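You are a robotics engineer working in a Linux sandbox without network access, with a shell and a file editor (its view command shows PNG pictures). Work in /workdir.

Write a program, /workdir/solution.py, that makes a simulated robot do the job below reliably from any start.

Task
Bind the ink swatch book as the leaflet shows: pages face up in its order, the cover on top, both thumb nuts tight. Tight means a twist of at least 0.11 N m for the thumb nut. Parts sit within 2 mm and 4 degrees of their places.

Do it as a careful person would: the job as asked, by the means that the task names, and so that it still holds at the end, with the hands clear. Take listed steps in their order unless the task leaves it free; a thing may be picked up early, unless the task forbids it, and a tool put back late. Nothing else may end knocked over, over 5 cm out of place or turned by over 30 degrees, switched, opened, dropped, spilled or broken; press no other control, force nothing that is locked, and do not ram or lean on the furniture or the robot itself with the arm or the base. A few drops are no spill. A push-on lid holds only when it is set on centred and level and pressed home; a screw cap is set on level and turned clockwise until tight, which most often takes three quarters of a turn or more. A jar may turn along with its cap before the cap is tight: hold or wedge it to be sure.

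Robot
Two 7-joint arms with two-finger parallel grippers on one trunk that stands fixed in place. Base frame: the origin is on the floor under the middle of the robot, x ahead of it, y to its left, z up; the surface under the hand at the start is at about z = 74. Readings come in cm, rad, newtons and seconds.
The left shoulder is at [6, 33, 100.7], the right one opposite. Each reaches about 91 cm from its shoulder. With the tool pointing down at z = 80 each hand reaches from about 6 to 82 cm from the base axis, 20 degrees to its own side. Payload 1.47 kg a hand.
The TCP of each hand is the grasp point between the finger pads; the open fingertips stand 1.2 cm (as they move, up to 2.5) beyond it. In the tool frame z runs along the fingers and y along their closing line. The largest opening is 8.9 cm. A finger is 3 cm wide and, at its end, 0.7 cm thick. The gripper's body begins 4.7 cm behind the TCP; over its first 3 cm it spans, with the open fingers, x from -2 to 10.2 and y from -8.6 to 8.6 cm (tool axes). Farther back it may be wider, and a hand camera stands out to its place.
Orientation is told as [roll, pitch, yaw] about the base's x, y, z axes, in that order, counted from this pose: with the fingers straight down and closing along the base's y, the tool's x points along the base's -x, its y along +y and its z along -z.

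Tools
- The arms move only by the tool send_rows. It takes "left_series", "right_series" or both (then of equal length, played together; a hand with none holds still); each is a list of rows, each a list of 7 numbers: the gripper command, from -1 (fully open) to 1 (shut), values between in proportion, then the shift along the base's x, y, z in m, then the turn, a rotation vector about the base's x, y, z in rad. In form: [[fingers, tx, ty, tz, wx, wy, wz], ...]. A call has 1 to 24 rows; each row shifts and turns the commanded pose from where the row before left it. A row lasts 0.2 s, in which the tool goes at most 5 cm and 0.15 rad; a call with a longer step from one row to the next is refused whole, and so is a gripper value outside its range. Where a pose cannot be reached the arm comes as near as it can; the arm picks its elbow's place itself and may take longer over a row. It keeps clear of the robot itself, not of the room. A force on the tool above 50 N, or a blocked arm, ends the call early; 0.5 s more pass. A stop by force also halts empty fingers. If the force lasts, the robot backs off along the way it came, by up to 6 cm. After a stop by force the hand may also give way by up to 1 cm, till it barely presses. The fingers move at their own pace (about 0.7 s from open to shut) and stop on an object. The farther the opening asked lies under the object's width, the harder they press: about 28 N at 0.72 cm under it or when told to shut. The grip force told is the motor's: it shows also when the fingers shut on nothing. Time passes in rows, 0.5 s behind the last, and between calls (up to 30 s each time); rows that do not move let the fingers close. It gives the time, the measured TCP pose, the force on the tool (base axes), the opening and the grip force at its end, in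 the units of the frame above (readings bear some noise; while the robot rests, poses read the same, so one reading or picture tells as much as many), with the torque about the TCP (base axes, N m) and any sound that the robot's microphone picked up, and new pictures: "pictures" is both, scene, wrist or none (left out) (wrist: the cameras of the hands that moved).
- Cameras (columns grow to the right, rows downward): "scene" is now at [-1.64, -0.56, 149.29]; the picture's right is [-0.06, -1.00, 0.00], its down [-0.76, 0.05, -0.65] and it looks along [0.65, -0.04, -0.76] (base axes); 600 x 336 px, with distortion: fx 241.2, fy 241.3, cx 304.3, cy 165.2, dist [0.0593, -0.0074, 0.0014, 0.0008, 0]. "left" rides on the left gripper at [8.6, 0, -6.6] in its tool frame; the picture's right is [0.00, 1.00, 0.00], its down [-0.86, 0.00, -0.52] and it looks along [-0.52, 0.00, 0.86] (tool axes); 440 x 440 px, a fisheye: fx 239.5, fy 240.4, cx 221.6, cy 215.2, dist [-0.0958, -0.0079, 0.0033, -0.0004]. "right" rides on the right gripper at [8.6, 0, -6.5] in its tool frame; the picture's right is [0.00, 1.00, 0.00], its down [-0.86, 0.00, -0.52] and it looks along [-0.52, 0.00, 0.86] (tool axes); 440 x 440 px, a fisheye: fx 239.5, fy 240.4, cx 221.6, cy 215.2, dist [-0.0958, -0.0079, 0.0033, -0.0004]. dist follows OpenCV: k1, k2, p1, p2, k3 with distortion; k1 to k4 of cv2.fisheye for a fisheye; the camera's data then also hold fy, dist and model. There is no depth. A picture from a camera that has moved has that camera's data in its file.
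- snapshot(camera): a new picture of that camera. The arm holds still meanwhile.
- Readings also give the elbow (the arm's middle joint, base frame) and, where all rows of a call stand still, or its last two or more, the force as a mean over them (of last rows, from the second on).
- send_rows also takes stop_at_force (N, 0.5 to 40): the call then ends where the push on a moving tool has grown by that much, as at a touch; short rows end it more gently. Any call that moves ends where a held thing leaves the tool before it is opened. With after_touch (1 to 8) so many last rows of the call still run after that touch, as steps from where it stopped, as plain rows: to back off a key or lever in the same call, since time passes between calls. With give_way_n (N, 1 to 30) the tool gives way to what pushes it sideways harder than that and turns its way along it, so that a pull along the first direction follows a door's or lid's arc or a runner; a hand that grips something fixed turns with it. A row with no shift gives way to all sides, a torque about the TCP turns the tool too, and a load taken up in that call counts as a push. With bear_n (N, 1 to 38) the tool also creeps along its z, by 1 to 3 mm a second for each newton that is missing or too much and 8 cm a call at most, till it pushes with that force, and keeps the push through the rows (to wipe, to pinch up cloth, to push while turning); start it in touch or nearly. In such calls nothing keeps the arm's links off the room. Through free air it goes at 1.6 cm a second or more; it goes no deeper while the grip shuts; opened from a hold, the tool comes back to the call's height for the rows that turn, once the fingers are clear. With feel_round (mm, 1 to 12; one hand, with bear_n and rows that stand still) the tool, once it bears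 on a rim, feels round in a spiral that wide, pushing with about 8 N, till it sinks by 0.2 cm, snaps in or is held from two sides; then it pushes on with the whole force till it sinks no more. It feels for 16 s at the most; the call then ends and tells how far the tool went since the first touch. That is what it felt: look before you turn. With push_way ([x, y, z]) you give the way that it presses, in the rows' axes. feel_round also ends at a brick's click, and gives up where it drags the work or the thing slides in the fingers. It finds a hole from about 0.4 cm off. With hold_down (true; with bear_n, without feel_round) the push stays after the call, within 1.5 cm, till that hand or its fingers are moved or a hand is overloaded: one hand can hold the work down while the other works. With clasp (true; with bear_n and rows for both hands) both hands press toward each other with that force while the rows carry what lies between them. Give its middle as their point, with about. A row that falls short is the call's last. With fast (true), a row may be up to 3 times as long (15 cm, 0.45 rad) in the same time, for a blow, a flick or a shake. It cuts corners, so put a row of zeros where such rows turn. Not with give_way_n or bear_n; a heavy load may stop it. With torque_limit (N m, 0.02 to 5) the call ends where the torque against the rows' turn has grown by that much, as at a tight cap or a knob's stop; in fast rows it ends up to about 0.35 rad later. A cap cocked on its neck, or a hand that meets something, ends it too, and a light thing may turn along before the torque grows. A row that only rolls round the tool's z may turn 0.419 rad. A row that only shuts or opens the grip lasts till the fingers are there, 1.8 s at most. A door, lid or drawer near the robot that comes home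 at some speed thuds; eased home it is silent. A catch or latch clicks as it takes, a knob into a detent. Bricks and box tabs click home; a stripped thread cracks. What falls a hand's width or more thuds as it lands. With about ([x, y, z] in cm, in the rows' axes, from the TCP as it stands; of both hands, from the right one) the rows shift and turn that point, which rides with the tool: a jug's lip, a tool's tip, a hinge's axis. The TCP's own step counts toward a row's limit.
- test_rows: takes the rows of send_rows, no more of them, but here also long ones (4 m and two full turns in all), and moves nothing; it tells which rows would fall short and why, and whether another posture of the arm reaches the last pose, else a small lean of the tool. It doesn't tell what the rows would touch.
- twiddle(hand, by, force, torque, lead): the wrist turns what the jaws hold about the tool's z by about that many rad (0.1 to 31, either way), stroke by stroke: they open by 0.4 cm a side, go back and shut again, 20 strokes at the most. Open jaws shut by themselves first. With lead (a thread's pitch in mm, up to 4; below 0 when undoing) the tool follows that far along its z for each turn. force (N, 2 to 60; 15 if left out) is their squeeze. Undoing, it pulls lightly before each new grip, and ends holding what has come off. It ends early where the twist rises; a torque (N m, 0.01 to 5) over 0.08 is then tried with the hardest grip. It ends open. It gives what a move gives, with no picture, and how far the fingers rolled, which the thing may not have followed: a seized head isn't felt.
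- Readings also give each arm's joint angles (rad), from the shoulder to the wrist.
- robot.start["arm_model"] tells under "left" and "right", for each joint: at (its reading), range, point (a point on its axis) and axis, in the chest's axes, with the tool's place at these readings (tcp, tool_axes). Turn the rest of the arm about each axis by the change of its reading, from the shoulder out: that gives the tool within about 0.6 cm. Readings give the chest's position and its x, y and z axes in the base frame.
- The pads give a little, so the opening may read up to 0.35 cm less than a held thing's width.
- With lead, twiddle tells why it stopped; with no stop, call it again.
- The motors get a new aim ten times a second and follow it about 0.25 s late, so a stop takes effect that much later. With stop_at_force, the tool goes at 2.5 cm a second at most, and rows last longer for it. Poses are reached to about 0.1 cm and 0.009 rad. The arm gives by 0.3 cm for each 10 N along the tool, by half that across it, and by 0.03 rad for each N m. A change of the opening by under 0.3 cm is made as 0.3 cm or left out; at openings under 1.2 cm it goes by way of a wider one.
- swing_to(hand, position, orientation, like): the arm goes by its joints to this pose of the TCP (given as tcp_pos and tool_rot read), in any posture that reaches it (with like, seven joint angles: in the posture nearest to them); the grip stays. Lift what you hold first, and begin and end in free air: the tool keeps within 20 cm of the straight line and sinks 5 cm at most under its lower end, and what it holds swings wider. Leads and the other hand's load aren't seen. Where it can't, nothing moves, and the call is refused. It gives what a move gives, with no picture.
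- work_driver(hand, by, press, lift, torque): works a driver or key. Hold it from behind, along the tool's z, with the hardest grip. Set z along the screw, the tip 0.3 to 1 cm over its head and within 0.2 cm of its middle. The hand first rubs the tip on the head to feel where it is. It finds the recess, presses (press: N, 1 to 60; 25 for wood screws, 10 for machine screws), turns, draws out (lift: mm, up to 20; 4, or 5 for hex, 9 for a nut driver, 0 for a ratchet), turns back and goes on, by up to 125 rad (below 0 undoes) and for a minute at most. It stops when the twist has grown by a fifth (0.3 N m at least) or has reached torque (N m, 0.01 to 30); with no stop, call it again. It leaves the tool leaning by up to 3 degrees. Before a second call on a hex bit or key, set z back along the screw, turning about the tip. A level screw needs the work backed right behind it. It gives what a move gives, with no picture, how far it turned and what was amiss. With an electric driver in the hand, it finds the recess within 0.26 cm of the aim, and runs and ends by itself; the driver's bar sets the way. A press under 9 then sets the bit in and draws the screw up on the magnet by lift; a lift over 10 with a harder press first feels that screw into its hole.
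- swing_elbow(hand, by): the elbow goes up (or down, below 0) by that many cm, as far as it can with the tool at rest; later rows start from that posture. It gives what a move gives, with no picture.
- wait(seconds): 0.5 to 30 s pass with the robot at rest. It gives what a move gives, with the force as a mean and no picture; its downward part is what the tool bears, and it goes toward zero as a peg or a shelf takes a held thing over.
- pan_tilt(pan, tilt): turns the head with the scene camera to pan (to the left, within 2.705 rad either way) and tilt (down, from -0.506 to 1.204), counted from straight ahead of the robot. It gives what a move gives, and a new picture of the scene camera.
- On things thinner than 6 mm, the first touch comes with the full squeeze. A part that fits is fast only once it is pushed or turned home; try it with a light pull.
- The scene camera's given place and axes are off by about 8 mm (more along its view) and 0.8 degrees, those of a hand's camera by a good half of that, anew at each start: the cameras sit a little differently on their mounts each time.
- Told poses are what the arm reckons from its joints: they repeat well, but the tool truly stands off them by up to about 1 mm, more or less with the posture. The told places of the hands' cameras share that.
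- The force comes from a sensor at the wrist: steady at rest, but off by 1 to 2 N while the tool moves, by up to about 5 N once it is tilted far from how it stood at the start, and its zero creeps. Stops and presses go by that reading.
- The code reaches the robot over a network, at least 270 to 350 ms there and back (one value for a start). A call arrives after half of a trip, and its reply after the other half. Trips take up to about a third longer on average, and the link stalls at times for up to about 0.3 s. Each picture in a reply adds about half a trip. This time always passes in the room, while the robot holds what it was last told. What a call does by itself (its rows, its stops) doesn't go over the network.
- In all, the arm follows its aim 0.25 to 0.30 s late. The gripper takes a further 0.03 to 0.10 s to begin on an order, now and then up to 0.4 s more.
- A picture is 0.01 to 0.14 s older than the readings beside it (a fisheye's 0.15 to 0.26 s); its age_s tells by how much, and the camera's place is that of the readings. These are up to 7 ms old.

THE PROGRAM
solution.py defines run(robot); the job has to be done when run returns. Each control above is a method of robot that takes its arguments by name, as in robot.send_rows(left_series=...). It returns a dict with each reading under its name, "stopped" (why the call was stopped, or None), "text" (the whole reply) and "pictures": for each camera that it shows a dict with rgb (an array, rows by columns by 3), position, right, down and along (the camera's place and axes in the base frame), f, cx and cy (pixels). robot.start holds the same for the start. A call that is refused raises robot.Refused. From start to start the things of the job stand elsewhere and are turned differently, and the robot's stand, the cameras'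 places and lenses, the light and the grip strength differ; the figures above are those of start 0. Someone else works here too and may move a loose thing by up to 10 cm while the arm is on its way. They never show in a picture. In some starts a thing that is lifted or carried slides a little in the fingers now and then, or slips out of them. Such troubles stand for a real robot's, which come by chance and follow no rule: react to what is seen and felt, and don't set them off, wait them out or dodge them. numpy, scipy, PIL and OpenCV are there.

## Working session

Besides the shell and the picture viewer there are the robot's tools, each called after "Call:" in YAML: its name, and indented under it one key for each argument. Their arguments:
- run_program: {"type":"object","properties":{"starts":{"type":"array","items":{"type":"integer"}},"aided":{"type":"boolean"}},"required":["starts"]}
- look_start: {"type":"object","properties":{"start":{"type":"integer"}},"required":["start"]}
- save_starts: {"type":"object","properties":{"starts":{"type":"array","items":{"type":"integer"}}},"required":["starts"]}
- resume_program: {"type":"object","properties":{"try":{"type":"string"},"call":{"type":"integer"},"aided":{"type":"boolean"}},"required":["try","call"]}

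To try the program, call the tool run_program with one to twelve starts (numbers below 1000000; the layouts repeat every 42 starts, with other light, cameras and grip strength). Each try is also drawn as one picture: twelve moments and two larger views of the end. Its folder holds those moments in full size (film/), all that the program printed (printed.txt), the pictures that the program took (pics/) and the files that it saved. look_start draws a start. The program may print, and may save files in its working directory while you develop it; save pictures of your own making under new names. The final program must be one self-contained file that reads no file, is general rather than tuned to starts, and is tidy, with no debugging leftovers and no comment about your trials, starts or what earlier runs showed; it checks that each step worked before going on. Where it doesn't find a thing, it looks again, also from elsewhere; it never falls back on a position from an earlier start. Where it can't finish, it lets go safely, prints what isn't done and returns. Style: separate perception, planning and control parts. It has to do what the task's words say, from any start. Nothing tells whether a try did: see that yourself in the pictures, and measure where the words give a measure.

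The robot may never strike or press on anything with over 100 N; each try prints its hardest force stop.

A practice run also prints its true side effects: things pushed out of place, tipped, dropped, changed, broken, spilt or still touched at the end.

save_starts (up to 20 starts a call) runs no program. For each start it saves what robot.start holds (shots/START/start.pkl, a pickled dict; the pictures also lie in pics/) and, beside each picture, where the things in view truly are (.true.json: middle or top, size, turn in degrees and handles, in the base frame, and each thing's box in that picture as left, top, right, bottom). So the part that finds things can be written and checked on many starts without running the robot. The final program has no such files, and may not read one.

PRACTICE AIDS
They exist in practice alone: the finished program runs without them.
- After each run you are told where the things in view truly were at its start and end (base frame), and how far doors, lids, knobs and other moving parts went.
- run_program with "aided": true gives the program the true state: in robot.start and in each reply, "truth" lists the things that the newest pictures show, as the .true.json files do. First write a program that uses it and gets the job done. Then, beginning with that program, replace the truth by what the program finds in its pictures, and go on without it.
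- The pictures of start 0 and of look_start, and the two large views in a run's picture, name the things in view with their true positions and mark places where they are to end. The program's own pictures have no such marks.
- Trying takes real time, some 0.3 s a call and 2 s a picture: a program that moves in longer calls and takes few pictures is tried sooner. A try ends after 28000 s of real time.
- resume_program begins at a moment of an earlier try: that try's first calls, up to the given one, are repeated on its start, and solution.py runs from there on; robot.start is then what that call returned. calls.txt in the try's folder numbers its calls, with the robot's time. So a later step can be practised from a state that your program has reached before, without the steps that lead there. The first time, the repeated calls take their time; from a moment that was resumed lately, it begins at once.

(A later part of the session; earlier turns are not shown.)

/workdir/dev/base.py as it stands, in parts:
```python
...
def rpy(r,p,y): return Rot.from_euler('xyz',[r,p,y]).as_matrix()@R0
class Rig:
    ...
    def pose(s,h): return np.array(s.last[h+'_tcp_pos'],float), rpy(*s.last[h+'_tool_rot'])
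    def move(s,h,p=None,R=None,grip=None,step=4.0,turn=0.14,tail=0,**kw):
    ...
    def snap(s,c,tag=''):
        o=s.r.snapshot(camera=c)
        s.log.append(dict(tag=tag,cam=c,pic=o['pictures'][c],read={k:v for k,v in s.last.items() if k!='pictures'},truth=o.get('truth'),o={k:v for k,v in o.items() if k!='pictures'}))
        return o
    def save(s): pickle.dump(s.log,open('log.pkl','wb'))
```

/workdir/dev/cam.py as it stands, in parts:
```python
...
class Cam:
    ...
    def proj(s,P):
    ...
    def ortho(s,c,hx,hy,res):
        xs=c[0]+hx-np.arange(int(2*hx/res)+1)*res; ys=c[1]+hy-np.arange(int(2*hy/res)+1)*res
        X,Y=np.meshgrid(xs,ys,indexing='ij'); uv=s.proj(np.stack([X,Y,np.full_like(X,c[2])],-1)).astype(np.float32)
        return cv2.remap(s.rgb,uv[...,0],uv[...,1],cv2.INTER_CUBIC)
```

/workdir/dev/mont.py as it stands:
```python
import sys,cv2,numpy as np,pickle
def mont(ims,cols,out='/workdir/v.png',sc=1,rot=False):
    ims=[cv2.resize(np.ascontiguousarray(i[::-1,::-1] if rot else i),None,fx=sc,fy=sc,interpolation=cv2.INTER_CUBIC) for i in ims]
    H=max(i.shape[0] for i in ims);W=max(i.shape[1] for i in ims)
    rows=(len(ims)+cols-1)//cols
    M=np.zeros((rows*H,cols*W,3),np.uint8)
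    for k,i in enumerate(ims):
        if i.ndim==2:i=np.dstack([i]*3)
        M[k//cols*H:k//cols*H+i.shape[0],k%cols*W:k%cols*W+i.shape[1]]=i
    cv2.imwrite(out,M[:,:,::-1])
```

View /workdir/v.png

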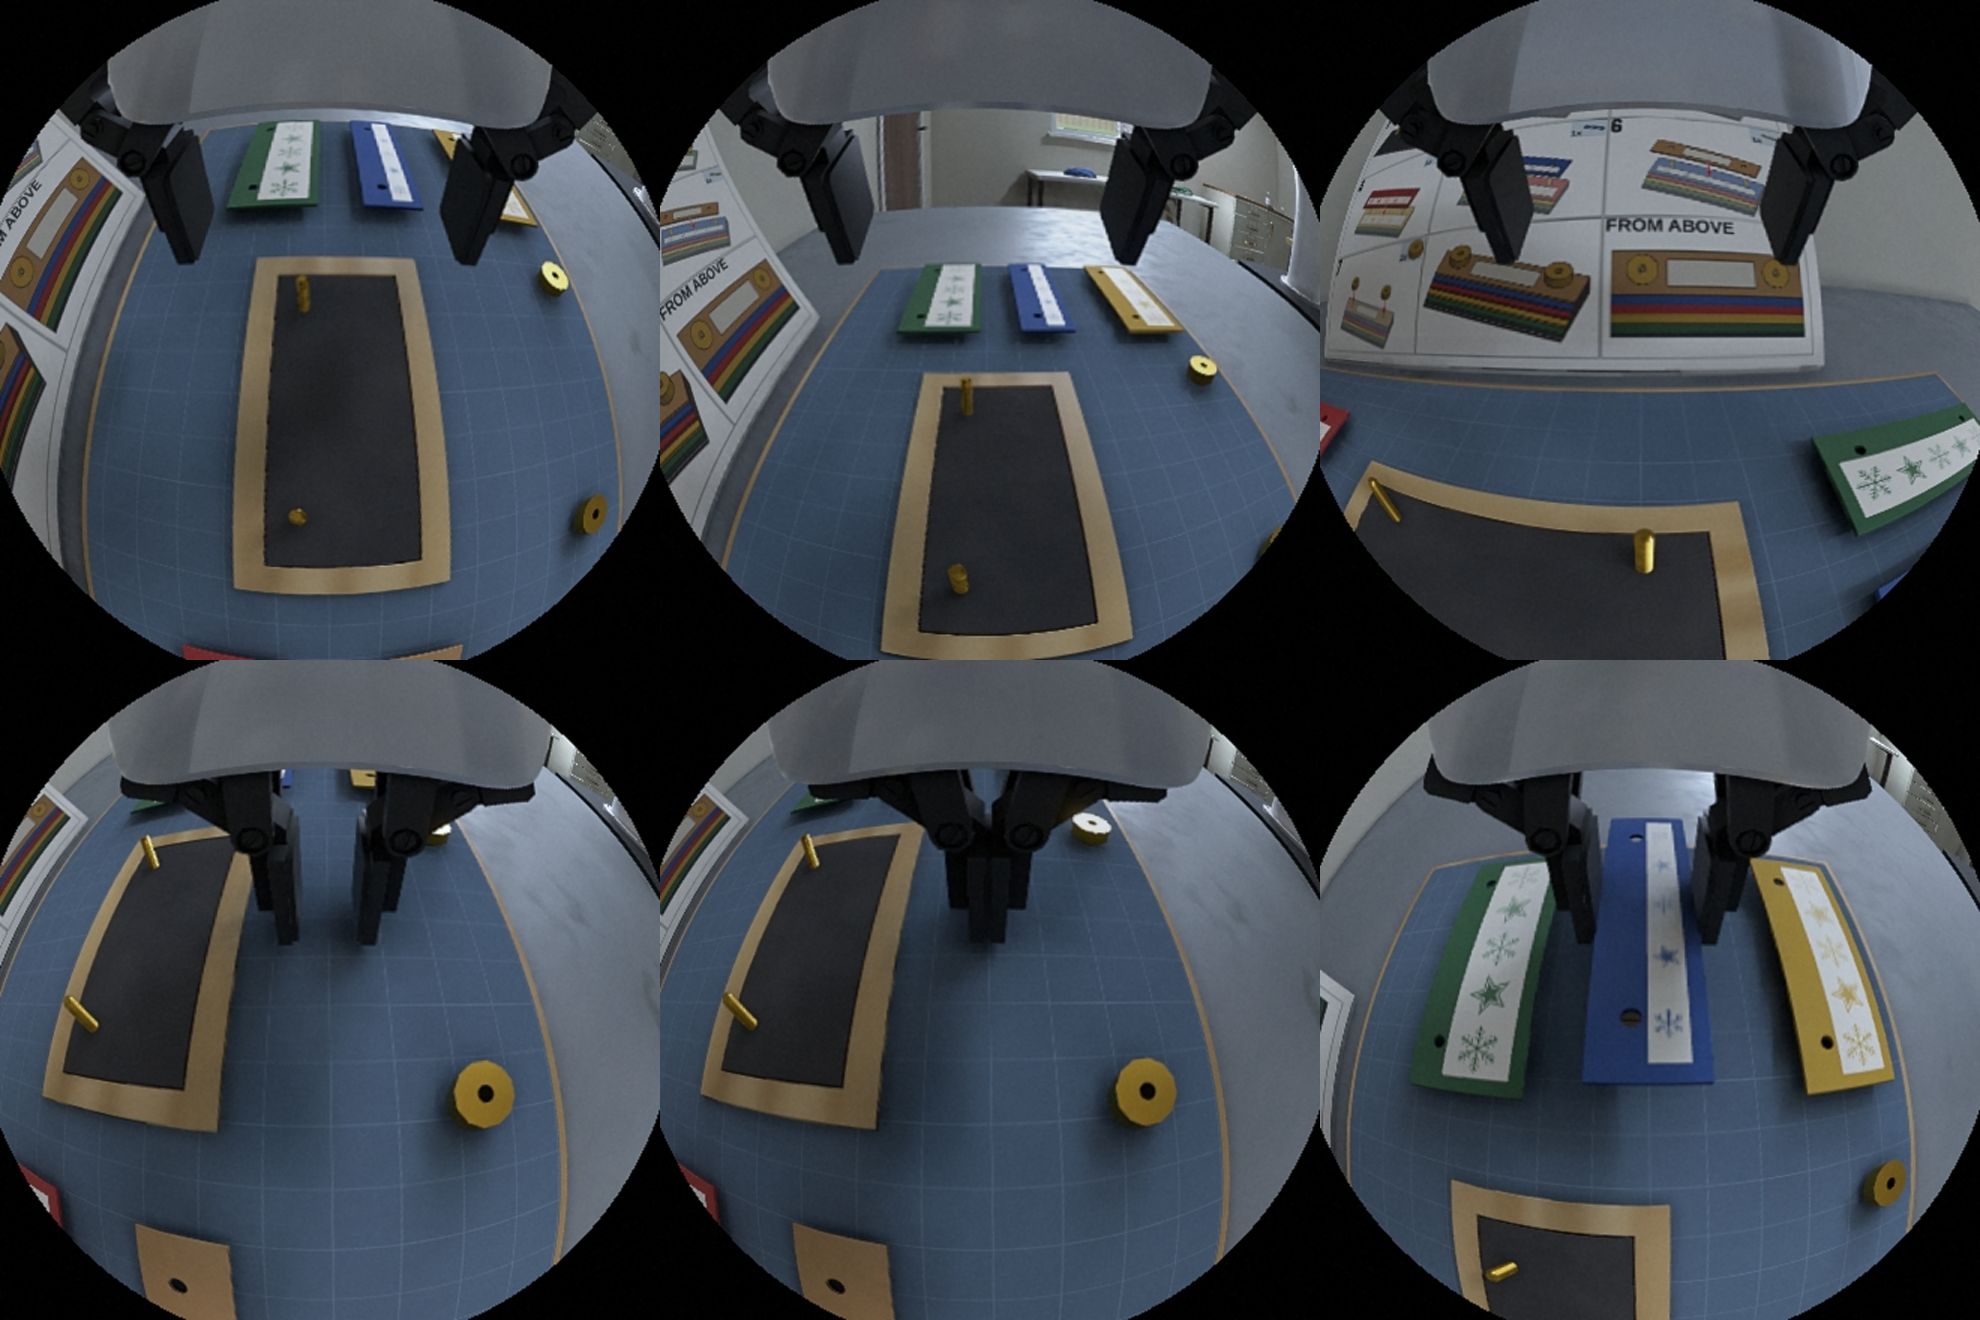

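```bash
cd /workdir/dev; cat > fit0.py <<'E'
from cam import *; from mont import *
from scipy.optimize import least_squares
from scipy.ndimage import gaussian_filter1d
np.set_printoptions(precision=4,suppress=True,linewidth=150)
def edges(img,uv,n,reach,sign=None):
    s=np.arange(-reach-2,reach+2.01,0.25); t=np.stack([-n[:,1],n[:,0]],1)
    pr=0
    for o in (-1,0,1):
        q=(uv[:,None]+n[:,None]*s[None,:,None]+o*t[:,None]).astype(np.float32)
        pr=pr+cv2.remap(img,q[...,0],q[...,1],cv2.INTER_CUBIC)/3
    g=gaussian_filter1d(pr,3,axis=1,order=1)*4
    m=np.linalg.norm(g,axis=2) if sign is None else np.einsum('ijk,ik->ij',g,sign)
    mm=m.copy(); mm[:,:8]=-1; mm[:,-8:]=-1
    i=mm.argmax(1); r=np.arange(len(i)); a,b,c=m[r,i-1],m[r,i],m[r,i+1]
    d=s[i]+0.25*np.clip((a-c)/(2*(a-2*b+c)-1e-9),-1,1)
    return d,b*((b>=a)&(b>=c))
def rect(a,b,n=(30,14)):
    P=[];N=[]
    for sg in (1,-1):
        for u in np.linspace(-.92,.92,n[0]): P.append([sg,u]);N.append([sg,0])
        for u in np.linspace(-.85,.85,n[1]): P.append([u,sg]);N.append([0,sg])
    P=np.array(P)*[a/2,b/2]
    return np.c_[P,np.zeros(len(P))],np.c_[N,np.zeros(len(P))]
L=[l for l in pickle.load(open('../runs/006_start0/log.pkl','rb'))]
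if __name__=='__main__':
  V=L[:15]
  U,N=rect(1,1)
  def model(x):
    R=Rot.from_rotvec([0,0,x[3]]).as_matrix()
    P=np.vstack([U*[x[4],x[5],0],U*[x[6],x[7],0]])
    return P@R.T+x[:3],np.vstack([N,-N])@R.T
  for nint in (0,4):
    x=np.r_[63.45,-4.5,75.3,0,8.2,15.7,5.8,13.3,np.zeros(6+nint)]
    for reach in (10,6,3,2,2):
        obs=[]
        for l in V:
            c=Cam(l['pic'],x[8:]); P,Nn=model(x); T=np.cross([0,0,1],Nn)
            uv=c.proj(P); t=c.proj(P+T*.01)-uv; t/=np.linalg.norm(t,axis=1)[:,None]; n=np.stack([t[:,1],-t[:,0]],1); n*=np.sign(np.sum(n*(c.proj(P+Nn*.01)-uv),1))[:,None]
            d,w=edges(c.rgb.astype(np.float32),uv,n,reach,np.tile([-.85,-.45,.1],(len(uv),1)))
            obs.append((uv+n*d[:,None],n,w>6))
        def res(x,sp=False):
            P,_=model(x)
            r=[np.sum((Cam(l['pic'],x[8:]).proj(P)-q)*n,1)[ok] for l,(q,n,ok) in zip(V,obs)]
            return r if sp else np.concatenate(r)
        x=least_squares(res,x,loss='soft_l1',f_scale=.3,x_scale='jac').x
    print(x); print([round(float(np.median(abs(r))),2) for r in res(x,1)])
    if nint==0:
        np.save('x0.npy',x)
        for k,l in enumerate(V):
            y=least_squares(lambda y:res(np.r_[y,x[4:]],1)[k],x[:4],loss='soft_l1',f_scale=.3)
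            print(k,y.x-x[:4],np.median(abs(y.fun)).round(2))
        mont([Cam(V[k]['pic'],x[8:]).ortho(x[:3],5,9,0.02) for k in (1,8,5,10)],2)
E
python3 fit0.py
```

```text
[63.437  -4.385  75.1966  0.0002  8.1974 15.6998  5.8177 13.3139  0.1856 -0.2442 -1.2179  0.0042 -0.0122 -0.0005]
[0.3, 0.15, 0.17, 0.14, 0.14, 0.19, 0.16, 0.23, 0.2, 0.2, 0.21, 0.22, 0.14, 0.37, 0.17]
0 [0.0159 0.0478 0.0313 0.0006] 0.1
1 [-0.0063  0.0133  0.0274  0.0036] 0.11
2 [-0.0218 -0.0135  0.0021 -0.0005] 0.12
3 [ 0.001  -0.0075 -0.0046 -0.0005] 0.12
4 [-0.01   -0.0318 -0.0457  0.0002] 0.07
5 [-0.0115 -0.0053 -0.0351  0.0021] 0.13
6 [-0.0083 -0.0153 -0.0012 -0.0004] 0.13
7 [-0.0277 -0.0186 -0.047  -0.0014] 0.14
8 [ 0.0004  0.0301 -0.0321 -0.0014] 0.16
9 [ 0.0019 -0.0128  0.0175 -0.0023] 0.12
10 [-0.0144  0.0177  0.0028  0.0014] 0.13
11 [-0.0132  0.0103 -0.0172  0.0004] 0.13
12 [ 0.0127 -0.0212 -0.011   0.0008] 0.12
13 [0.0267 0.0061 0.0209 0.0014] 0.12
14 [-0.0114  0.0075  0.0341 -0.0006] 0.1
[63.4364 -4.3868 75.1926  0.0003  8.2036 15.7129  5.821  13.324   0.1921 -0.2483 -1.1503  0.0049 -0.0089 -0.0004 -0.0041  0.8209 -0.1757  0.0002]
[0.24, 0.14, 0.18, 0.15, 0.14, 0.18, 0.15, 0.21, 0.2, 0.18, 0.21, 0.19, 0.15, 0.36, 0.17]
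```

View /workdir/v.png

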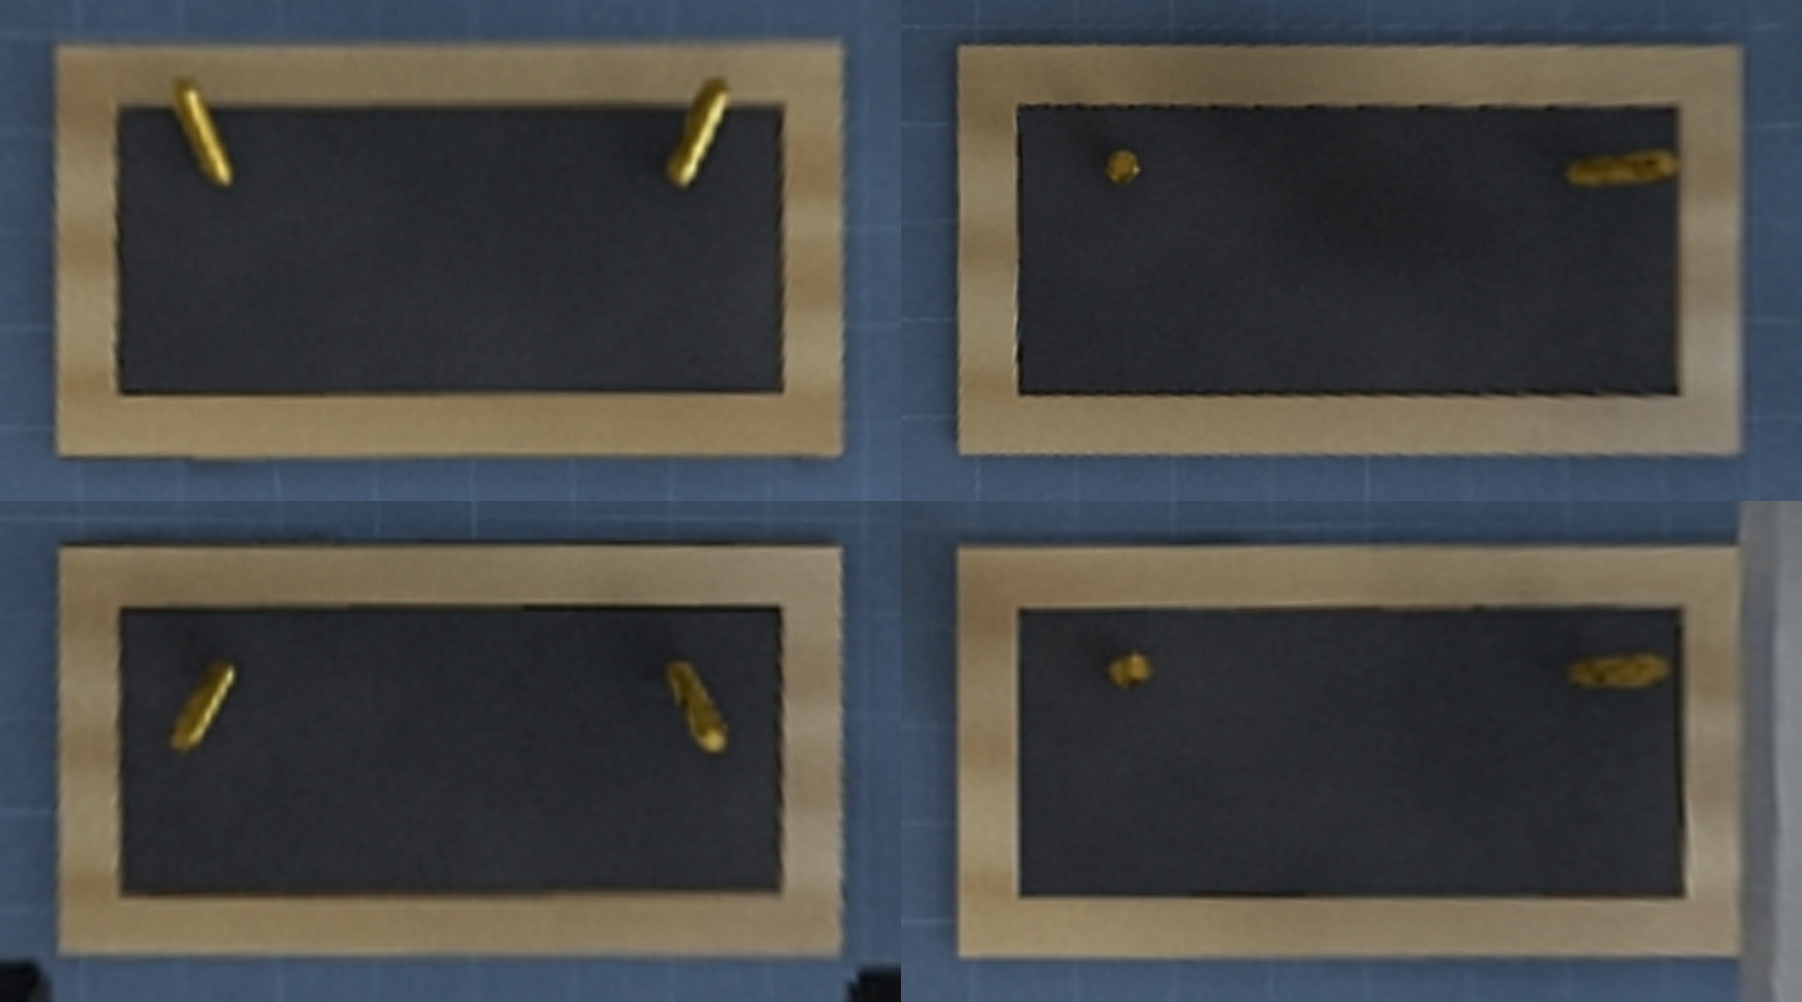

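```bash
cd /workdir/dev; cat > fit1.py <<'E'
from fit0 import *
x=np.load('x0.npy'); off=x[8:]
L5=pickle.load(open('../runs/005_start0/log.pkl','rb'))
def circ(n=20):
    a=np.arange(n)*2*np.pi/n; return np.c_[np.cos(a),np.sin(a),0*a]
def fit(views,model,x,reaches=(6,3,2,2)):
    for reach in reaches:
        obs=[]
        for c in views:
            P,Nn,T=model(x,c)
            uv=c.proj(P); t=c.proj(P+T*.01)-uv; t/=np.linalg.norm(t,axis=1)[:,None]; n=np.stack([t[:,1],-t[:,0]],1)
            d,w=edges(c.rgb.astype(np.float32),uv,n,reach)
            obs.append((uv+n*d[:,None],n,w>4))
        f=lambda x:np.concatenate([np.sum((c.proj(model(x,c)[0])-q)*n,1)[ok] for c,(q,n,ok) in zip(views,obs)])
        x=least_squares(f,x,loss='soft_l1',f_scale=.3).x
    return x
U,N=rect(1,1); Z=np.array([0,0,1.]); C=circ()
ims=[]
for nm,l,cx,w,lab in [('gold',L5[12],51.9,4.8,(-.65,2.5)),('green',L5[13],67.1,5.4,(-.65,3.1)),('blue',L5[13],60,3.6,(-.65,1.3)),('blue',L[24],60,3.6,(-.65,1.3)),('green',L[24],67.1,5.4,(-.65,3.1)),('gold',L[24],51.9,4.8,(-.65,2.5))]:
    c=Cam(l['pic'],off)
    a=fit([c],lambda x,c:(U*[x[2],x[3],0]+[x[0],x[1],75.9],N,np.cross(Z,N)),np.array([cx,-22.4,w,13.2]),(3,2,2))
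    b=fit([c],lambda x,c:(U*[x[2],x[3],0]+[x[0],x[1],75.9],N,np.cross(Z,N)),np.array([cx+lab[0],-22.4,lab[1],12.0]),(3,2,2))
    h=[fit([c],lambda x,c:(C*x[2]+[x[0],x[1],75.9],C,np.cross(Z,C)),np.array([a[0]+w/2-1.5,a[1]+s*4.6,.28]),(3,2,2)) for s in(1,-1)]
    print(nm,a,'label',b[:2]-a[:2],b[2:],'holes',[k-[a[0]+w/2,a[1],0] for k in h])
    ims.append(c.ortho([cx,-22.4,75.9],3.5,7.5,.02))
V=[Cam(l['pic'],off) for l in L[1:8]+L[9:10]+L[11:15]+L[15:17]]
for s in (1,-1):
    def m(y,c):
        d=np.r_[y[:2],0]-c.p; d[2]=0; n=np.cross(Z,d/np.linalg.norm(d)); zs=np.linspace(75.4,76.5,8)
        Nn=np.array([n*k for k in(1,-1) for z in zs]); return np.array([[y[0],y[1],z] for k in (1,-1) for z in zs])+Nn*y[2],Nn,np.tile(Z,(16,1))
    print('post',fit(V,m,np.array([x[0]+1.55,x[1]+s*4.6,.25]),(2,2,1.5))-[x[0],x[1],0])
ims=ims[2:4]
ims.append(Cam(L5[7]['pic'],off).ortho([64,13.6,75.9],6.5,7.5,.03))
ims.append(Cam(L[21]['pic'],off).ortho([51.5,2.7,76],2,2,.01))
ims.append(cv2.resize(L[12]['pic']['rgb'][::-1,::-1][340:390,190:245],None,fx=8,fy=8,interpolation=cv2.INTER_CUBIC))
ims.append(cv2.resize(L5[10]['pic']['rgb'][::-1,::-1][225:280,185:250],None,fx=8,fy=8,interpolation=cv2.INTER_CUBIC))
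print('nut',fit([Cam(L[21]['pic'],off)],lambda x,c:(C*x[2]+[x[0],x[1],76],C,np.cross(Z,C)),np.array([51.5,2.7,1.03])),fit([Cam(L[21]['pic'],off)],lambda x,c:(C*x[2]+[x[0],x[1],76],C,np.cross(Z,C)),np.array([51.45,2.7,.26]),(3,2,2)))
mont(ims,2)
E
python3 fit1.py
```

```text
gold [ 51.8778 -22.3496   4.8582  13.2022] label [-0.546   0.0056] [ 2.4143 12.0636] holes [array([-1.3412,  4.5567,  0.2681]), array([-1.2949, -4.615 ,  0.2791])]
green [ 67.1681 -22.3481   5.4893  13.2067] label [-0.5542  0.0004] [ 3.0176 12.1122] holes [array([-1.4526,  4.5501,  0.3056]), array([-1.3845, -4.6585,  0.3127])]
blue [ 60.0567 -22.3709   3.6015  13.2193] label [-0.5859  0.0233] [ 1.222  12.0946] holes [array([-1.4361,  4.5771,  0.3522]), array([-1.4089, -4.6168,  0.3672])]
blue [ 59.9565 -22.3901   3.6269  13.177 ] label [-0.5852 -0.0232] [ 1.2154 12.0582] holes [array([-1.4135,  4.611 ,  0.3619]), array([-1.4079, -4.5885,  0.3641])]
green [ 67.0982 -22.3772   5.4589  13.1539] label [-0.5948 -0.0043] [ 3.0378 12.0496] holes [array([-1.4325,  4.5956,  0.3486]), array([-1.4346, -4.5674,  0.3373])]
gold [ 51.884  -22.3735   4.7881  13.1785] label [-0.6222 -0.0255] [ 2.4214 12.0186] holes [array([-1.317 ,  4.5982,  0.2837]), array([-1.3329, -4.5988,  0.2757])]
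post [1.5647 4.6    0.2446]
post [ 1.5503 -4.5989  0.2597]
nut [51.4955  2.6842  1.0316] [51.4965  2.6836  0.2688]
```

View /workdir/v.png

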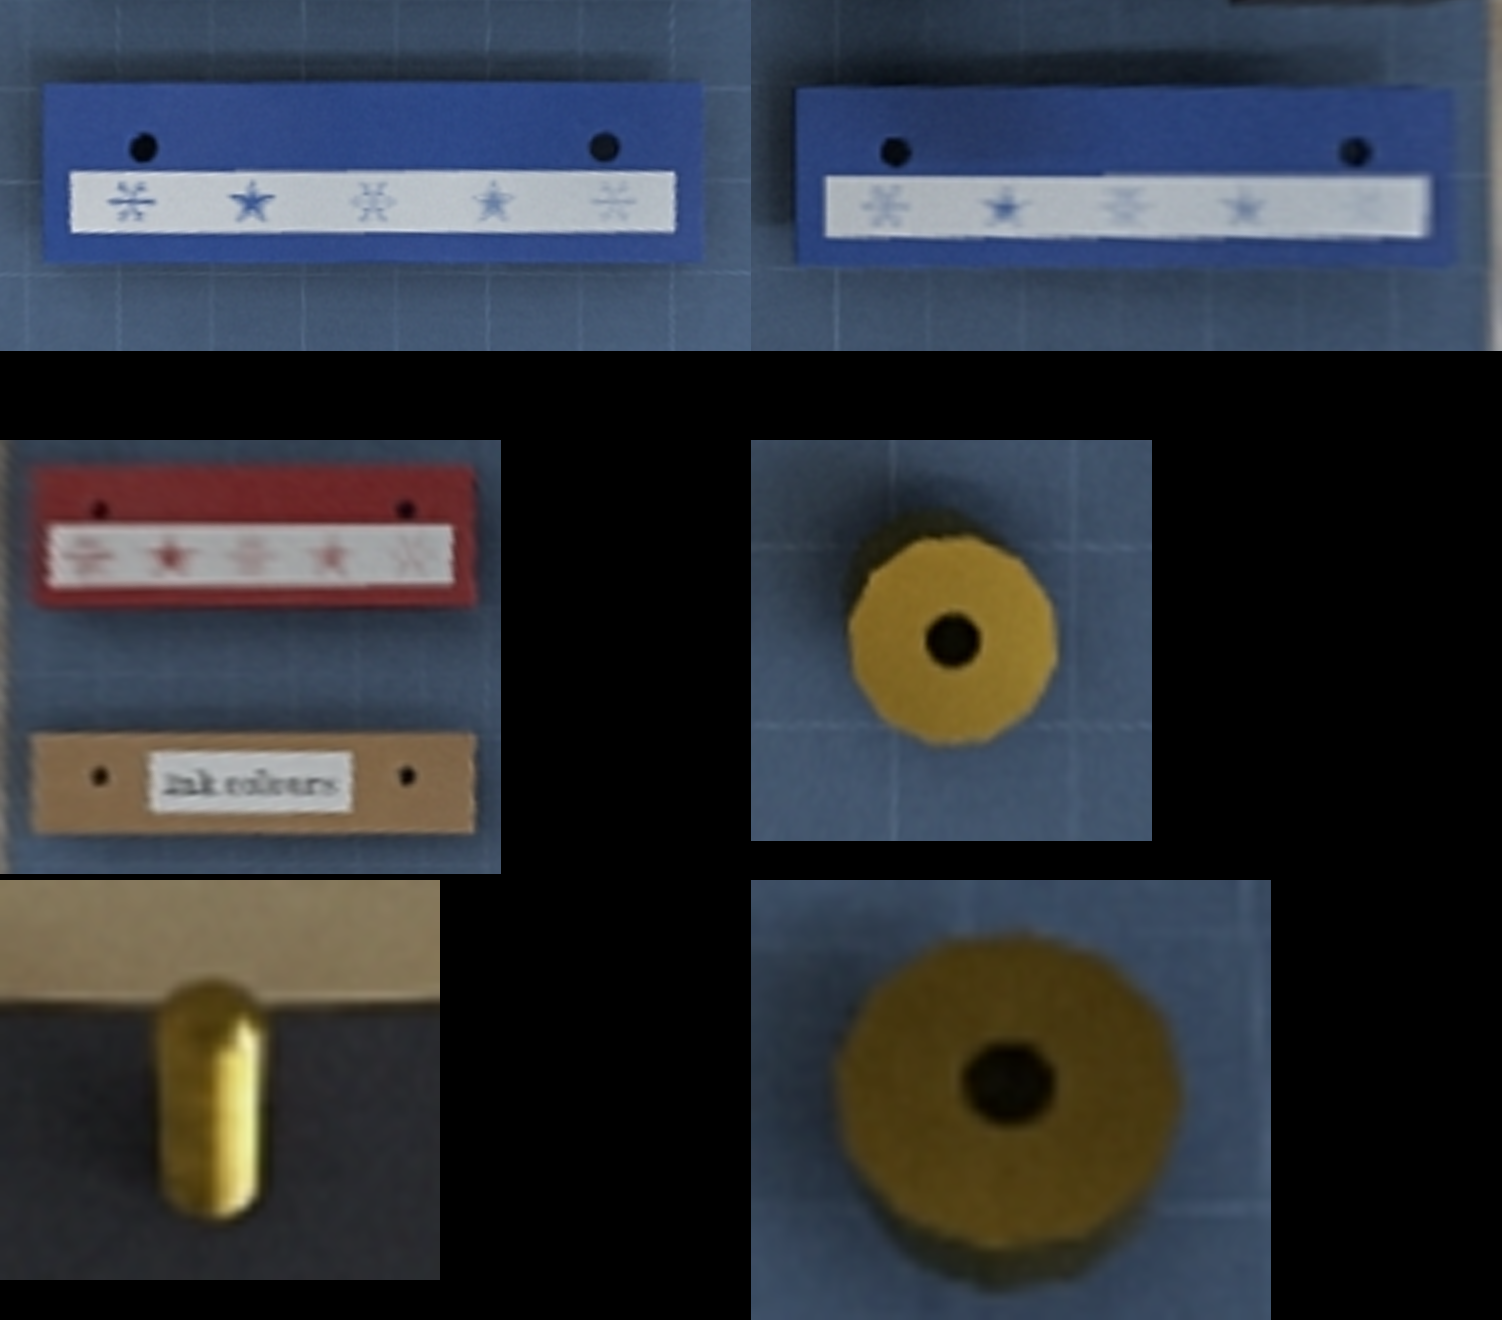

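```bash
cd /workdir/dev && cat base.py > ../solution.py; cat >> ../solution.py <<'E'
def gcmd(w): return float(np.clip(1-2*w/8.87,-1,1))
np.set_printoptions(precision=3,suppress=True)
def run(robot):
    g=Rig(robot); H=np.pi/2; h='left'
    cmd=list(g.pose(h))
    def go(p=None,R=None,grip=None,step=4.,tail=0,**kw):
        if grip is not None: g.grip[h]=gcmd(grip)
        d=np.zeros(3) if p is None else np.array(p)-cmd[0]
        w=np.zeros(3) if R is None else Rot.from_matrix(R@cmd[1].T).as_rotvec()
        n=int(max(1,np.ceil(np.linalg.norm(d)/step),np.ceil(np.linalg.norm(w)/.14)))
        rows=[[g.grip[h],*(d/n/100),*(w/n)]]*n+[[g.grip[h],0,0,0,0,0,0]]*tail
        g.last=robot.send_rows(left_series=[[float(x) for x in r] for r in rows],**kw)
        cmd[0]=cmd[0]+d; cmd[1]=Rot.from_rotvec(w).as_matrix()@cmd[1]
        a=g.pose(h)
        print('go',cmd[0],'err',a[0]-cmd[0],Rot.from_matrix(a[1]@cmd[1].T).as_rotvec(),g.last['left_ft_force'],g.last['left_opening'],(g.last['stopped'] or '')[:20])
        if g.last['stopped']: cmd[0]=a[0]
    def nut(near):
        T=g.snap(h)['truth']
        t=min([t for t in T if t['name']=='thumb nut'],key=lambda t:np.linalg.norm(np.array(t['centre'][:2])-near[:2]))
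        print('   nut',{k:v for k,v in t.items() if k not in('name','size')}); return np.array(t['centre'])
    def extra(o): return [l for l in o['text'].split('\n') if not l.startswith(('right','chest','head','left_joint','left_elbow'))]
    try:
        g.move('right',[40,-35,105],rpy(0,0,0))
        go([50,15,88],rpy(0,0,H),grip=3.5)
        n=nut(np.array([48,15]))
        for k in range(3):
            go(n+[0,0,4.2]); m=nut(n)
            if np.linalg.norm(m-n)<.2: break
            n=m
        go(n+[0,0,2.15]); go(grip=1.6); go(n+[0,0,6.5]); 
        go([65,5.1,80.4]); n=nut(cmd[0])
        go(cmd[0]+[65-n[0],5.1-n[1],0]); n=nut(cmd[0])
        go(cmd[0]-[0,0,1.2],step=.06,stop_at_force=4); n=nut(cmd[0])
        for by in (6.3,6.3,31):
            t=time.time()
            g.last=o=robot.twiddle(hand=h,by=by,force=10,torque=0.15,lead=0.8); print(extra(o),time.time()-t); nut(cmd[0])
    finally: g.save()
E
```

```text
(no output)
```

Call:
run_program:
  starts: [20,26]
  aided: true

```text
start 20: the program ran to its end; ended at 136 s after 20 calls; force stops 0; side effects: none; picture: runs/007_start20/film.png
truly, at the start (base frame, cm): green swatch page middle [67.1, -17.5, 75.8], turned -90.0 degrees; gold swatch page middle [51.9, -17.5, 75.8], turned -90.0 degrees; red swatch page middle [67.7, 18.5, 75.8], turned -90.0 degrees; blue swatch page middle [60.0, -17.5, 75.8], turned -90.0 degrees; swatch book cover middle [60.3, 18.5, 75.8], turned -90.0 degrees; thumb nut middle [50.1, -0.5, 75.4], turned 8.0 degrees; thumb nut middle [51.6, 10.5, 75.4], turned -30.0 degrees; binding board middle [61.5, 0.5, 74.8], turned -90.0 degrees; binding plate middle [63.4, 0.5, 76.1], turned -90.0 degrees
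truly, at the end (base frame, cm): green swatch page middle [67.1, -17.5, 75.8], turned -90.0 degrees; gold swatch page middle [51.9, -17.5, 75.8], turned -90.0 degrees; red swatch page middle [67.7, 18.5, 75.8], turned -90.0 degrees; blue swatch page middle [60.0, -17.5, 75.8], turned -90.0 degrees; swatch book cover middle [60.3, 18.5, 75.8], turned -90.0 degrees; thumb nut middle [50.1, -0.5, 75.4], turned 8.0 degrees; thumb nut middle [65.0, 5.1, 77.0], turned 41.0 degrees; binding plate middle [63.4, 0.5, 76.1], turned -90.0 degrees; binding board middle [61.5, 0.5, 74.8], turned -90.0 degrees; swatch book leaflet middle [88.9, 4.2, 87.3], turned -93.0 degrees
go [50. 15. 88.] err [0.01 0.05 0.05] [-0.002  0.003  0.   ] [-0.1, 0.0, -0.1] 3.56 
   nut {'centre': [51.6, 10.5, 75.4], 'yaw': -30.0, 'tilt': 0, 'foot_top_z': [74.9, 76.0]}
go [51.6 10.5 79.6] err [-0.02 -0.02  0.03] [-0.002  0.003 -0.004] [0.1, -0.2, 0.2] 3.56 
   nut {'centre': [51.6, 10.5, 75.4], 'yaw': -30.0, 'tilt': 0, 'foot_top_z': [74.9, 76.0]}
go [51.6  10.5  77.55] err [-0.03 -0.01 -0.04] [-0.002  0.002 -0.004] [0.3, 0.1, 0.2] 3.56 
go [51.6  10.5  77.55] err [-0.06 -0.01 -0.06] [-0.002  0.002 -0.004] [0.2, 0.0, 0.2] 2.08 
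go [51.6 10.5 81.9] err [-0.08 -0.04  0.01] [-0.002  0.003 -0.004] [0.1, 0.1, -0.2] 2.08 
go [65.   5.1 80.4] err [ 0.04  0.   -0.07] [-0.002  0.003 -0.004] [0.1, 0.0, -0.2] 2.08 
   nut {'centre': [64.9, 5.1, 78.3], 'yaw': -30.0, 'tilt': 0, 'foot_top_z': [77.7, 78.8]}
go [65.1  5.1 80.4] err [-0.01  0.   -0.04] [-0.002  0.002 -0.004] [0.0, 0.0, -0.1] 2.08 
   nut {'centre': [65.0, 5.1, 78.3], 'yaw': -30.0, 'tilt': 0, 'foot_top_z': [77.7, 78.8]}
go [65.1  5.1 79.2] err [-0.02  0.03  0.27] [-0.002  0.002 -0.004] [0.3, -0.3, 0.3] 2.08 stopped in row 20 (l
   nut {'centre': [65.0, 5.2, 77.4], 'yaw': -30.0, 'tilt': 0, 'foot_top_z': [76.9, 78.0]}
['time_s: 47.1', 'left_tcp_pos: [65.01, 5.12, 79.51]', 'left_tool_rot: [-0.002, -0.003, 1.55]', 'left_ft_force: [0.0, 0.3, 0.1]', 'left_mean force: [0.03, 0.14, -0.03]', 'left_wrist_torque: [-0.05, 0.0, -0.01]', 'left_opening: 3.19', 'left_gripper_force: 0.0', 'fingers rolled: 6.301', 'strokes: 4'] 59.31841802597046
   nut {'centre': [64.9, 5.1, 77.3], 'yaw': -30.0, 'tilt': 0, 'foot_top_z': [76.8, 77.9]}
['time_s: 75.0', 'left_tcp_pos: [65.1, 5.09, 79.4]', 'left_tool_rot: [-0.007, -0.009, 1.525]', 'left_ft_force: [0.1, -0.2, 0.1]', 'left_mean force: [0.02, -0.15, 0.09]', 'left_wrist_torque: [0.03, 0.02, -0.01]', 'left_opening: 3.19', 'left_gripper_force: 0.1', 'fingers rolled: 6.301', 'strokes: 4'] 54.16979646682739
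   nut {'centre': [64.9, 5.1, 77.2], 'yaw': -31.0, 'tilt': 0, 'foot_top_z': [76.7, 77.8]}
['time_s: 135.4', 'left_tcp_pos: [65.07, 5.03, 79.38]', 'left_tool_rot: [0.01, -0.001, -0.398]', 'left_ft_force: [-0.1, -0.1, -0.2]', 'left_mean force: [-0.21, -0.02, -0.17]', 'left_wrist_torque: [0.02, -0.01, -0.02]', 'left_opening: 3.19', 'left_gripper_force: 0.1', 'fingers rolled: 17.628', 'strokes: 7'] 124.38448309898376
   nut {'centre': [65.0, 5.1, 77.0], 'yaw': 41.0, 'tilt': 0, 'foot_top_z': [76.5, 77.6]}

start 26: the program ran to its end; ended at 126 s after 20 calls; force stops 0; side effects: none; picture: runs/007_start26/film.png
truly, at the start (base frame, cm): green swatch page middle [67.1, -17.5, 75.8], turned -90.0 degrees; gold swatch page middle [51.9, -17.5, 75.8], turned -90.0 degrees; red swatch page middle [67.7, 18.5, 75.8], turned -90.0 degrees; blue swatch page middle [60.0, -17.5, 75.8], turned -90.0 degrees; swatch book cover middle [60.3, 18.5, 75.8], turned -90.0 degrees; thumb nut middle [72.8, 25.8, 75.4], turned 56.0 degrees; thumb nut middle [45.0, 18.9, 74.5], turned -135.0 degrees; binding board middle [61.5, 0.5, 74.8], turned -90.0 degrees; binding plate middle [63.4, 0.5, 76.1], turned -90.0 degrees
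truly, at the end (base frame, cm): green swatch page middle [67.1, -17.5, 75.8], turned -90.0 degrees; gold swatch page middle [51.9, -17.5, 75.8], turned -90.0 degrees; red swatch page middle [67.7, 18.5, 75.8], turned -90.0 degrees; blue swatch page middle [60.0, -17.5, 75.8], turned -90.0 degrees; swatch book cover middle [60.3, 18.5, 75.8], turned -90.0 degrees; thumb nut middle [72.8, 25.8, 75.4], turned 56.0 degrees; thumb nut middle [65.0, 5.1, 75.7], turned 123.0 degrees; binding plate middle [63.5, 0.6, 76.1], turned -90.0 degrees; binding board middle [61.5, 0.5, 74.8], turned -90.0 degrees; swatch book leaflet middle [89.3, 1.9, 87.3], turned -91.0 degrees
go [50. 15. 88.] err [ 0.02 -0.02 -0.01] [0.002 0.    0.   ] [-0.2, 0.2, 0.0] 3.46 
   nut {'centre': [45.0, 18.9, 74.5], 'yaw': -135.0, 'tilt': 180, 'foot_top_z': [74.0, 75.1]}
go [45.  18.9 78.7] err [0.06 0.03 0.07] [ 0.002 -0.004 -0.002] [-0.6, 0.1, -0.1] 3.46 
   nut {'centre': [45.0, 18.9, 74.5], 'yaw': -135.0, 'tilt': 180, 'foot_top_z': [74.0, 75.1]}
go [45.   18.9  76.65] err [0.03 0.05 0.04] [ 0.002 -0.002 -0.002] [-1.3, 0.5, 1.4] 3.43 
go [45.   18.9  76.65] err [0.03 0.06 0.04] [ 0.002 -0.004 -0.002] [-0.4, -0.2, 0.3] 2.03 
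go [45.  18.9 81. ] err [-0.09  0.05  0.02] [ 0.     0.002 -0.002] [-0.1, 0.1, -0.2] 2.03 
go [65.   5.1 80.4] err [ 0.06  0.   -0.04] [ 0.     0.002 -0.002] [0.2, -0.2, 0.0] 2.03 
   nut {'centre': [65.0, 5.1, 78.2], 'yaw': -135.0, 'tilt': 180, 'foot_top_z': [77.6, 78.8]}
go [65.   5.1 80.4] err [-0.02  0.06 -0.05] [ 0.     0.002 -0.002] [0.0, 0.1, -0.1] 2.03 
   nut {'centre': [64.9, 5.1, 78.2], 'yaw': -135.0, 'tilt': 180, 'foot_top_z': [77.6, 78.7]}
go [65.   5.1 79.2] err [ 0.06  0.04 -0.11] [ 0.     0.002 -0.002] [-0.3, 0.1, -0.2] 2.03 
   nut {'centre': [65.0, 5.1, 76.9], 'yaw': -135.0, 'tilt': 180, 'foot_top_z': [76.4, 77.5]}
['time_s: 40.9', 'left_tcp_pos: [65.02, 5.12, 78.87]', 'left_tool_rot: [0.0, -0.002, 2.791]', 'left_ft_force: [0.0, 0.0, 0.5]', 'left_mean force: [0.06, -0.32, 1.15]', 'left_wrist_torque: [-0.01, -0.01, -0.01]', 'left_opening: 0.45', 'left_gripper_force: 26.6', 'fingers rolled: 1.92', 'strokes: 2', 'stopped: the grip shut on nothing'] 37.23143172264099
   nut {'centre': [64.9, 5.2, 75.7], 'yaw': 115.0, 'tilt': 180, 'foot_top_z': [75.2, 76.3]}
['time_s: 59.8', 'left_tcp_pos: [65.01, 5.11, 78.87]', 'left_tool_rot: [0.0, 0.0, -0.352]', 'left_ft_force: [-0.1, -0.1, 0.0]', 'left_mean force: [-0.23, 0.06, 0.05]', 'left_wrist_torque: [0.02, -0.01, 0.0]', 'left_opening: 1.29', 'left_gripper_force: 0.1', 'fingers rolled: 6.283', 'strokes: 3'] 46.228588342666626
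   nut {'centre': [65.0, 5.1, 75.7], 'yaw': 117.0, 'tilt': 180, 'foot_top_z': [75.2, 76.3]}
['time_s: 125.3', 'left_tcp_pos: [65.02, 5.12, 78.96]', 'left_tool_rot: [0.007, 0.0, -0.359]', 'left_ft_force: [-0.5, 0.1, 0.0]', 'left_mean force: [-0.33, 0.1, 0.15]', 'left_wrist_torque: [0.0, -0.08, 0.0]', 'left_opening: 1.29', 'left_gripper_force: 0.0', 'fingers rolled: 18.85', 'strokes: 7'] 140.90039372444153
   nut {'centre': [65.0, 5.1, 75.7], 'yaw': 123.0, 'tilt': 180, 'foot_top_z': [75.2, 76.3]}
```

```bash
cd /workdir; for d in $(ls -d runs/* | tail -2); do echo $d; cut -c1-700 $d/printed.txt | head -n -4; done
```

```text
runs/007_start20
go [50. 15. 88.] err [0.01 0.05 0.05] [-0.002  0.003  0.   ] [-0.1, 0.0, -0.1] 3.56 
   nut {'centre': [51.6, 10.5, 75.4], 'yaw': -30.0, 'tilt': 0, 'foot_top_z': [74.9, 76.0]}
go [51.6 10.5 79.6] err [-0.02 -0.02  0.03] [-0.002  0.003 -0.004] [0.1, -0.2, 0.2] 3.56 
   nut {'centre': [51.6, 10.5, 75.4], 'yaw': -30.0, 'tilt': 0, 'foot_top_z': [74.9, 76.0]}
go [51.6  10.5  77.55] err [-0.03 -0.01 -0.04] [-0.002  0.002 -0.004] [0.3, 0.1, 0.2] 3.56 
go [51.6  10.5  77.55] err [-0.06 -0.01 -0.06] [-0.002  0.002 -0.004] [0.2, 0.0, 0.2] 2.08 
go [51.6 10.5 81.9] err [-0.08 -0.04  0.01] [-0.002  0.003 -0.004] [0.1, 0.1, -0.2] 2.08 
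go [65.   5.1 80.4] err [ 0.04  0.   -0.07] [-0.002  0.003 -0.004] [0.1, 0.0, -0.2] 2.08 
   nut {'centre': [64.9, 5.1, 78.3], 'yaw': -30.0, 'tilt': 0, 'foot_top_z': [77.7, 78.8]}
go [65.1  5.1 80.4] err [-0.01  0.   -0.04] [-0.002  0.002 -0.004] [0.0, 0.0, -0.1] 2.08 
   nut {'centre': [65.0, 5.1, 78.3], 'yaw': -30.0, 'tilt': 0, 'foot_top_z': [77.7, 78.8]}
go [65.1  5.1 79.2] err [-0.02  0.03  0.27] [-0.002  0.002 -0.004] [0.3, -0.3, 0.3] 2.08 stopped in row 20 (l
   nut {'centre': [65.0, 5.2, 77.4], 'yaw': -30.0, 'tilt': 0, 'foot_top_z': [76.9, 78.0]}
['time_s: 47.1', 'left_tcp_pos: [65.01, 5.12, 79.51]', 'left_tool_rot: [-0.002, -0.003, 1.55]', 'left_ft_force: [0.0, 0.3, 0.1]', 'left_mean force: [0.03, 0.14, -0.03]', 'left_wrist_torque: [-0.05, 0.0, -0.01]', 'left_opening: 3.19', 'left_gripper_force: 0.0', 'fingers rolled: 6.301', 'strokes: 4'] 59.31841802597046
   nut {'centre': [64.9, 5.1, 77.3], 'yaw': -30.0, 'tilt': 0, 'foot_top_z': [76.8, 77.9]}
runs/007_start26
go [50. 15. 88.] err [ 0.02 -0.02 -0.01] [0.002 0.    0.   ] [-0.2, 0.2, 0.0] 3.46 
   nut {'centre': [45.0, 18.9, 74.5], 'yaw': -135.0, 'tilt': 180, 'foot_top_z': [74.0, 75.1]}
go [45.  18.9 78.7] err [0.06 0.03 0.07] [ 0.002 -0.004 -0.002] [-0.6, 0.1, -0.1] 3.46 
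   nut {'centre': [45.0, 18.9, 74.5], 'yaw': -135.0, 'tilt': 180, 'foot_top_z': [74.0, 75.1]}
go [45.   18.9  76.65] err [0.03 0.05 0.04] [ 0.002 -0.002 -0.002] [-1.3, 0.5, 1.4] 3.43 
go [45.   18.9  76.65] err [0.03 0.06 0.04] [ 0.002 -0.004 -0.002] [-0.4, -0.2, 0.3] 2.03 
go [45.  18.9 81. ] err [-0.09  0.05  0.02] [ 0.     0.002 -0.002] [-0.1, 0.1, -0.2] 2.03 
go [65.   5.1 80.4] err [ 0.06  0.   -0.04] [ 0.     0.002 -0.002] [0.2, -0.2, 0.0] 2.03 
   nut {'centre': [65.0, 5.1, 78.2], 'yaw': -135.0, 'tilt': 180, 'foot_top_z': [77.6, 78.8]}
go [65.   5.1 80.4] err [-0.02  0.06 -0.05] [ 0.     0.002 -0.002] [0.0, 0.1, -0.1] 2.03 
   nut {'centre': [64.9, 5.1, 78.2], 'yaw': -135.0, 'tilt': 180, 'foot_top_z': [77.6, 78.7]}
go [65.   5.1 79.2] err [ 0.06  0.04 -0.11] [ 0.     0.002 -0.002] [-0.3, 0.1, -0.2] 2.03 
   nut {'centre': [65.0, 5.1, 76.9], 'yaw': -135.0, 'tilt': 180, 'foot_top_z': [76.4, 77.5]}
['time_s: 40.9', 'left_tcp_pos: [65.02, 5.12, 78.87]', 'left_tool_rot: [0.0, -0.002, 2.791]', 'left_ft_force: [0.0, 0.0, 0.5]', 'left_mean force: [0.06, -0.32, 1.15]', 'left_wrist_torque: [-0.01, -0.01, -0.01]', 'left_opening: 0.45', 'left_gripper_force: 26.6', 'fingers rolled: 1.92', 'strokes: 2', 'stopped: the grip shut on nothing'] 37.23143172264099
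   nut {'centre': [64.9, 5.2, 75.7], 'yaw': 115.0, 'tilt': 180, 'foot_top_z': [75.2, 76.3]}
```

```bash
cd /workdir/dev; python3 -c "
from mont import *
ims=[]
for s in (20,26):
    L=pickle.load(open(f'../runs/007_start{s}/log.pkl','rb'))
    for i,(y,x) in ((1,(170,165)),(2,(135,165)),(4,(135,165)),(7,(135,165))):
        ims.append(L[i]['pic']['rgb'][::-1,::-1][y:y+100,x:x+110])
mont(ims,4,sc=4)
"
```

```text
(no output)
```

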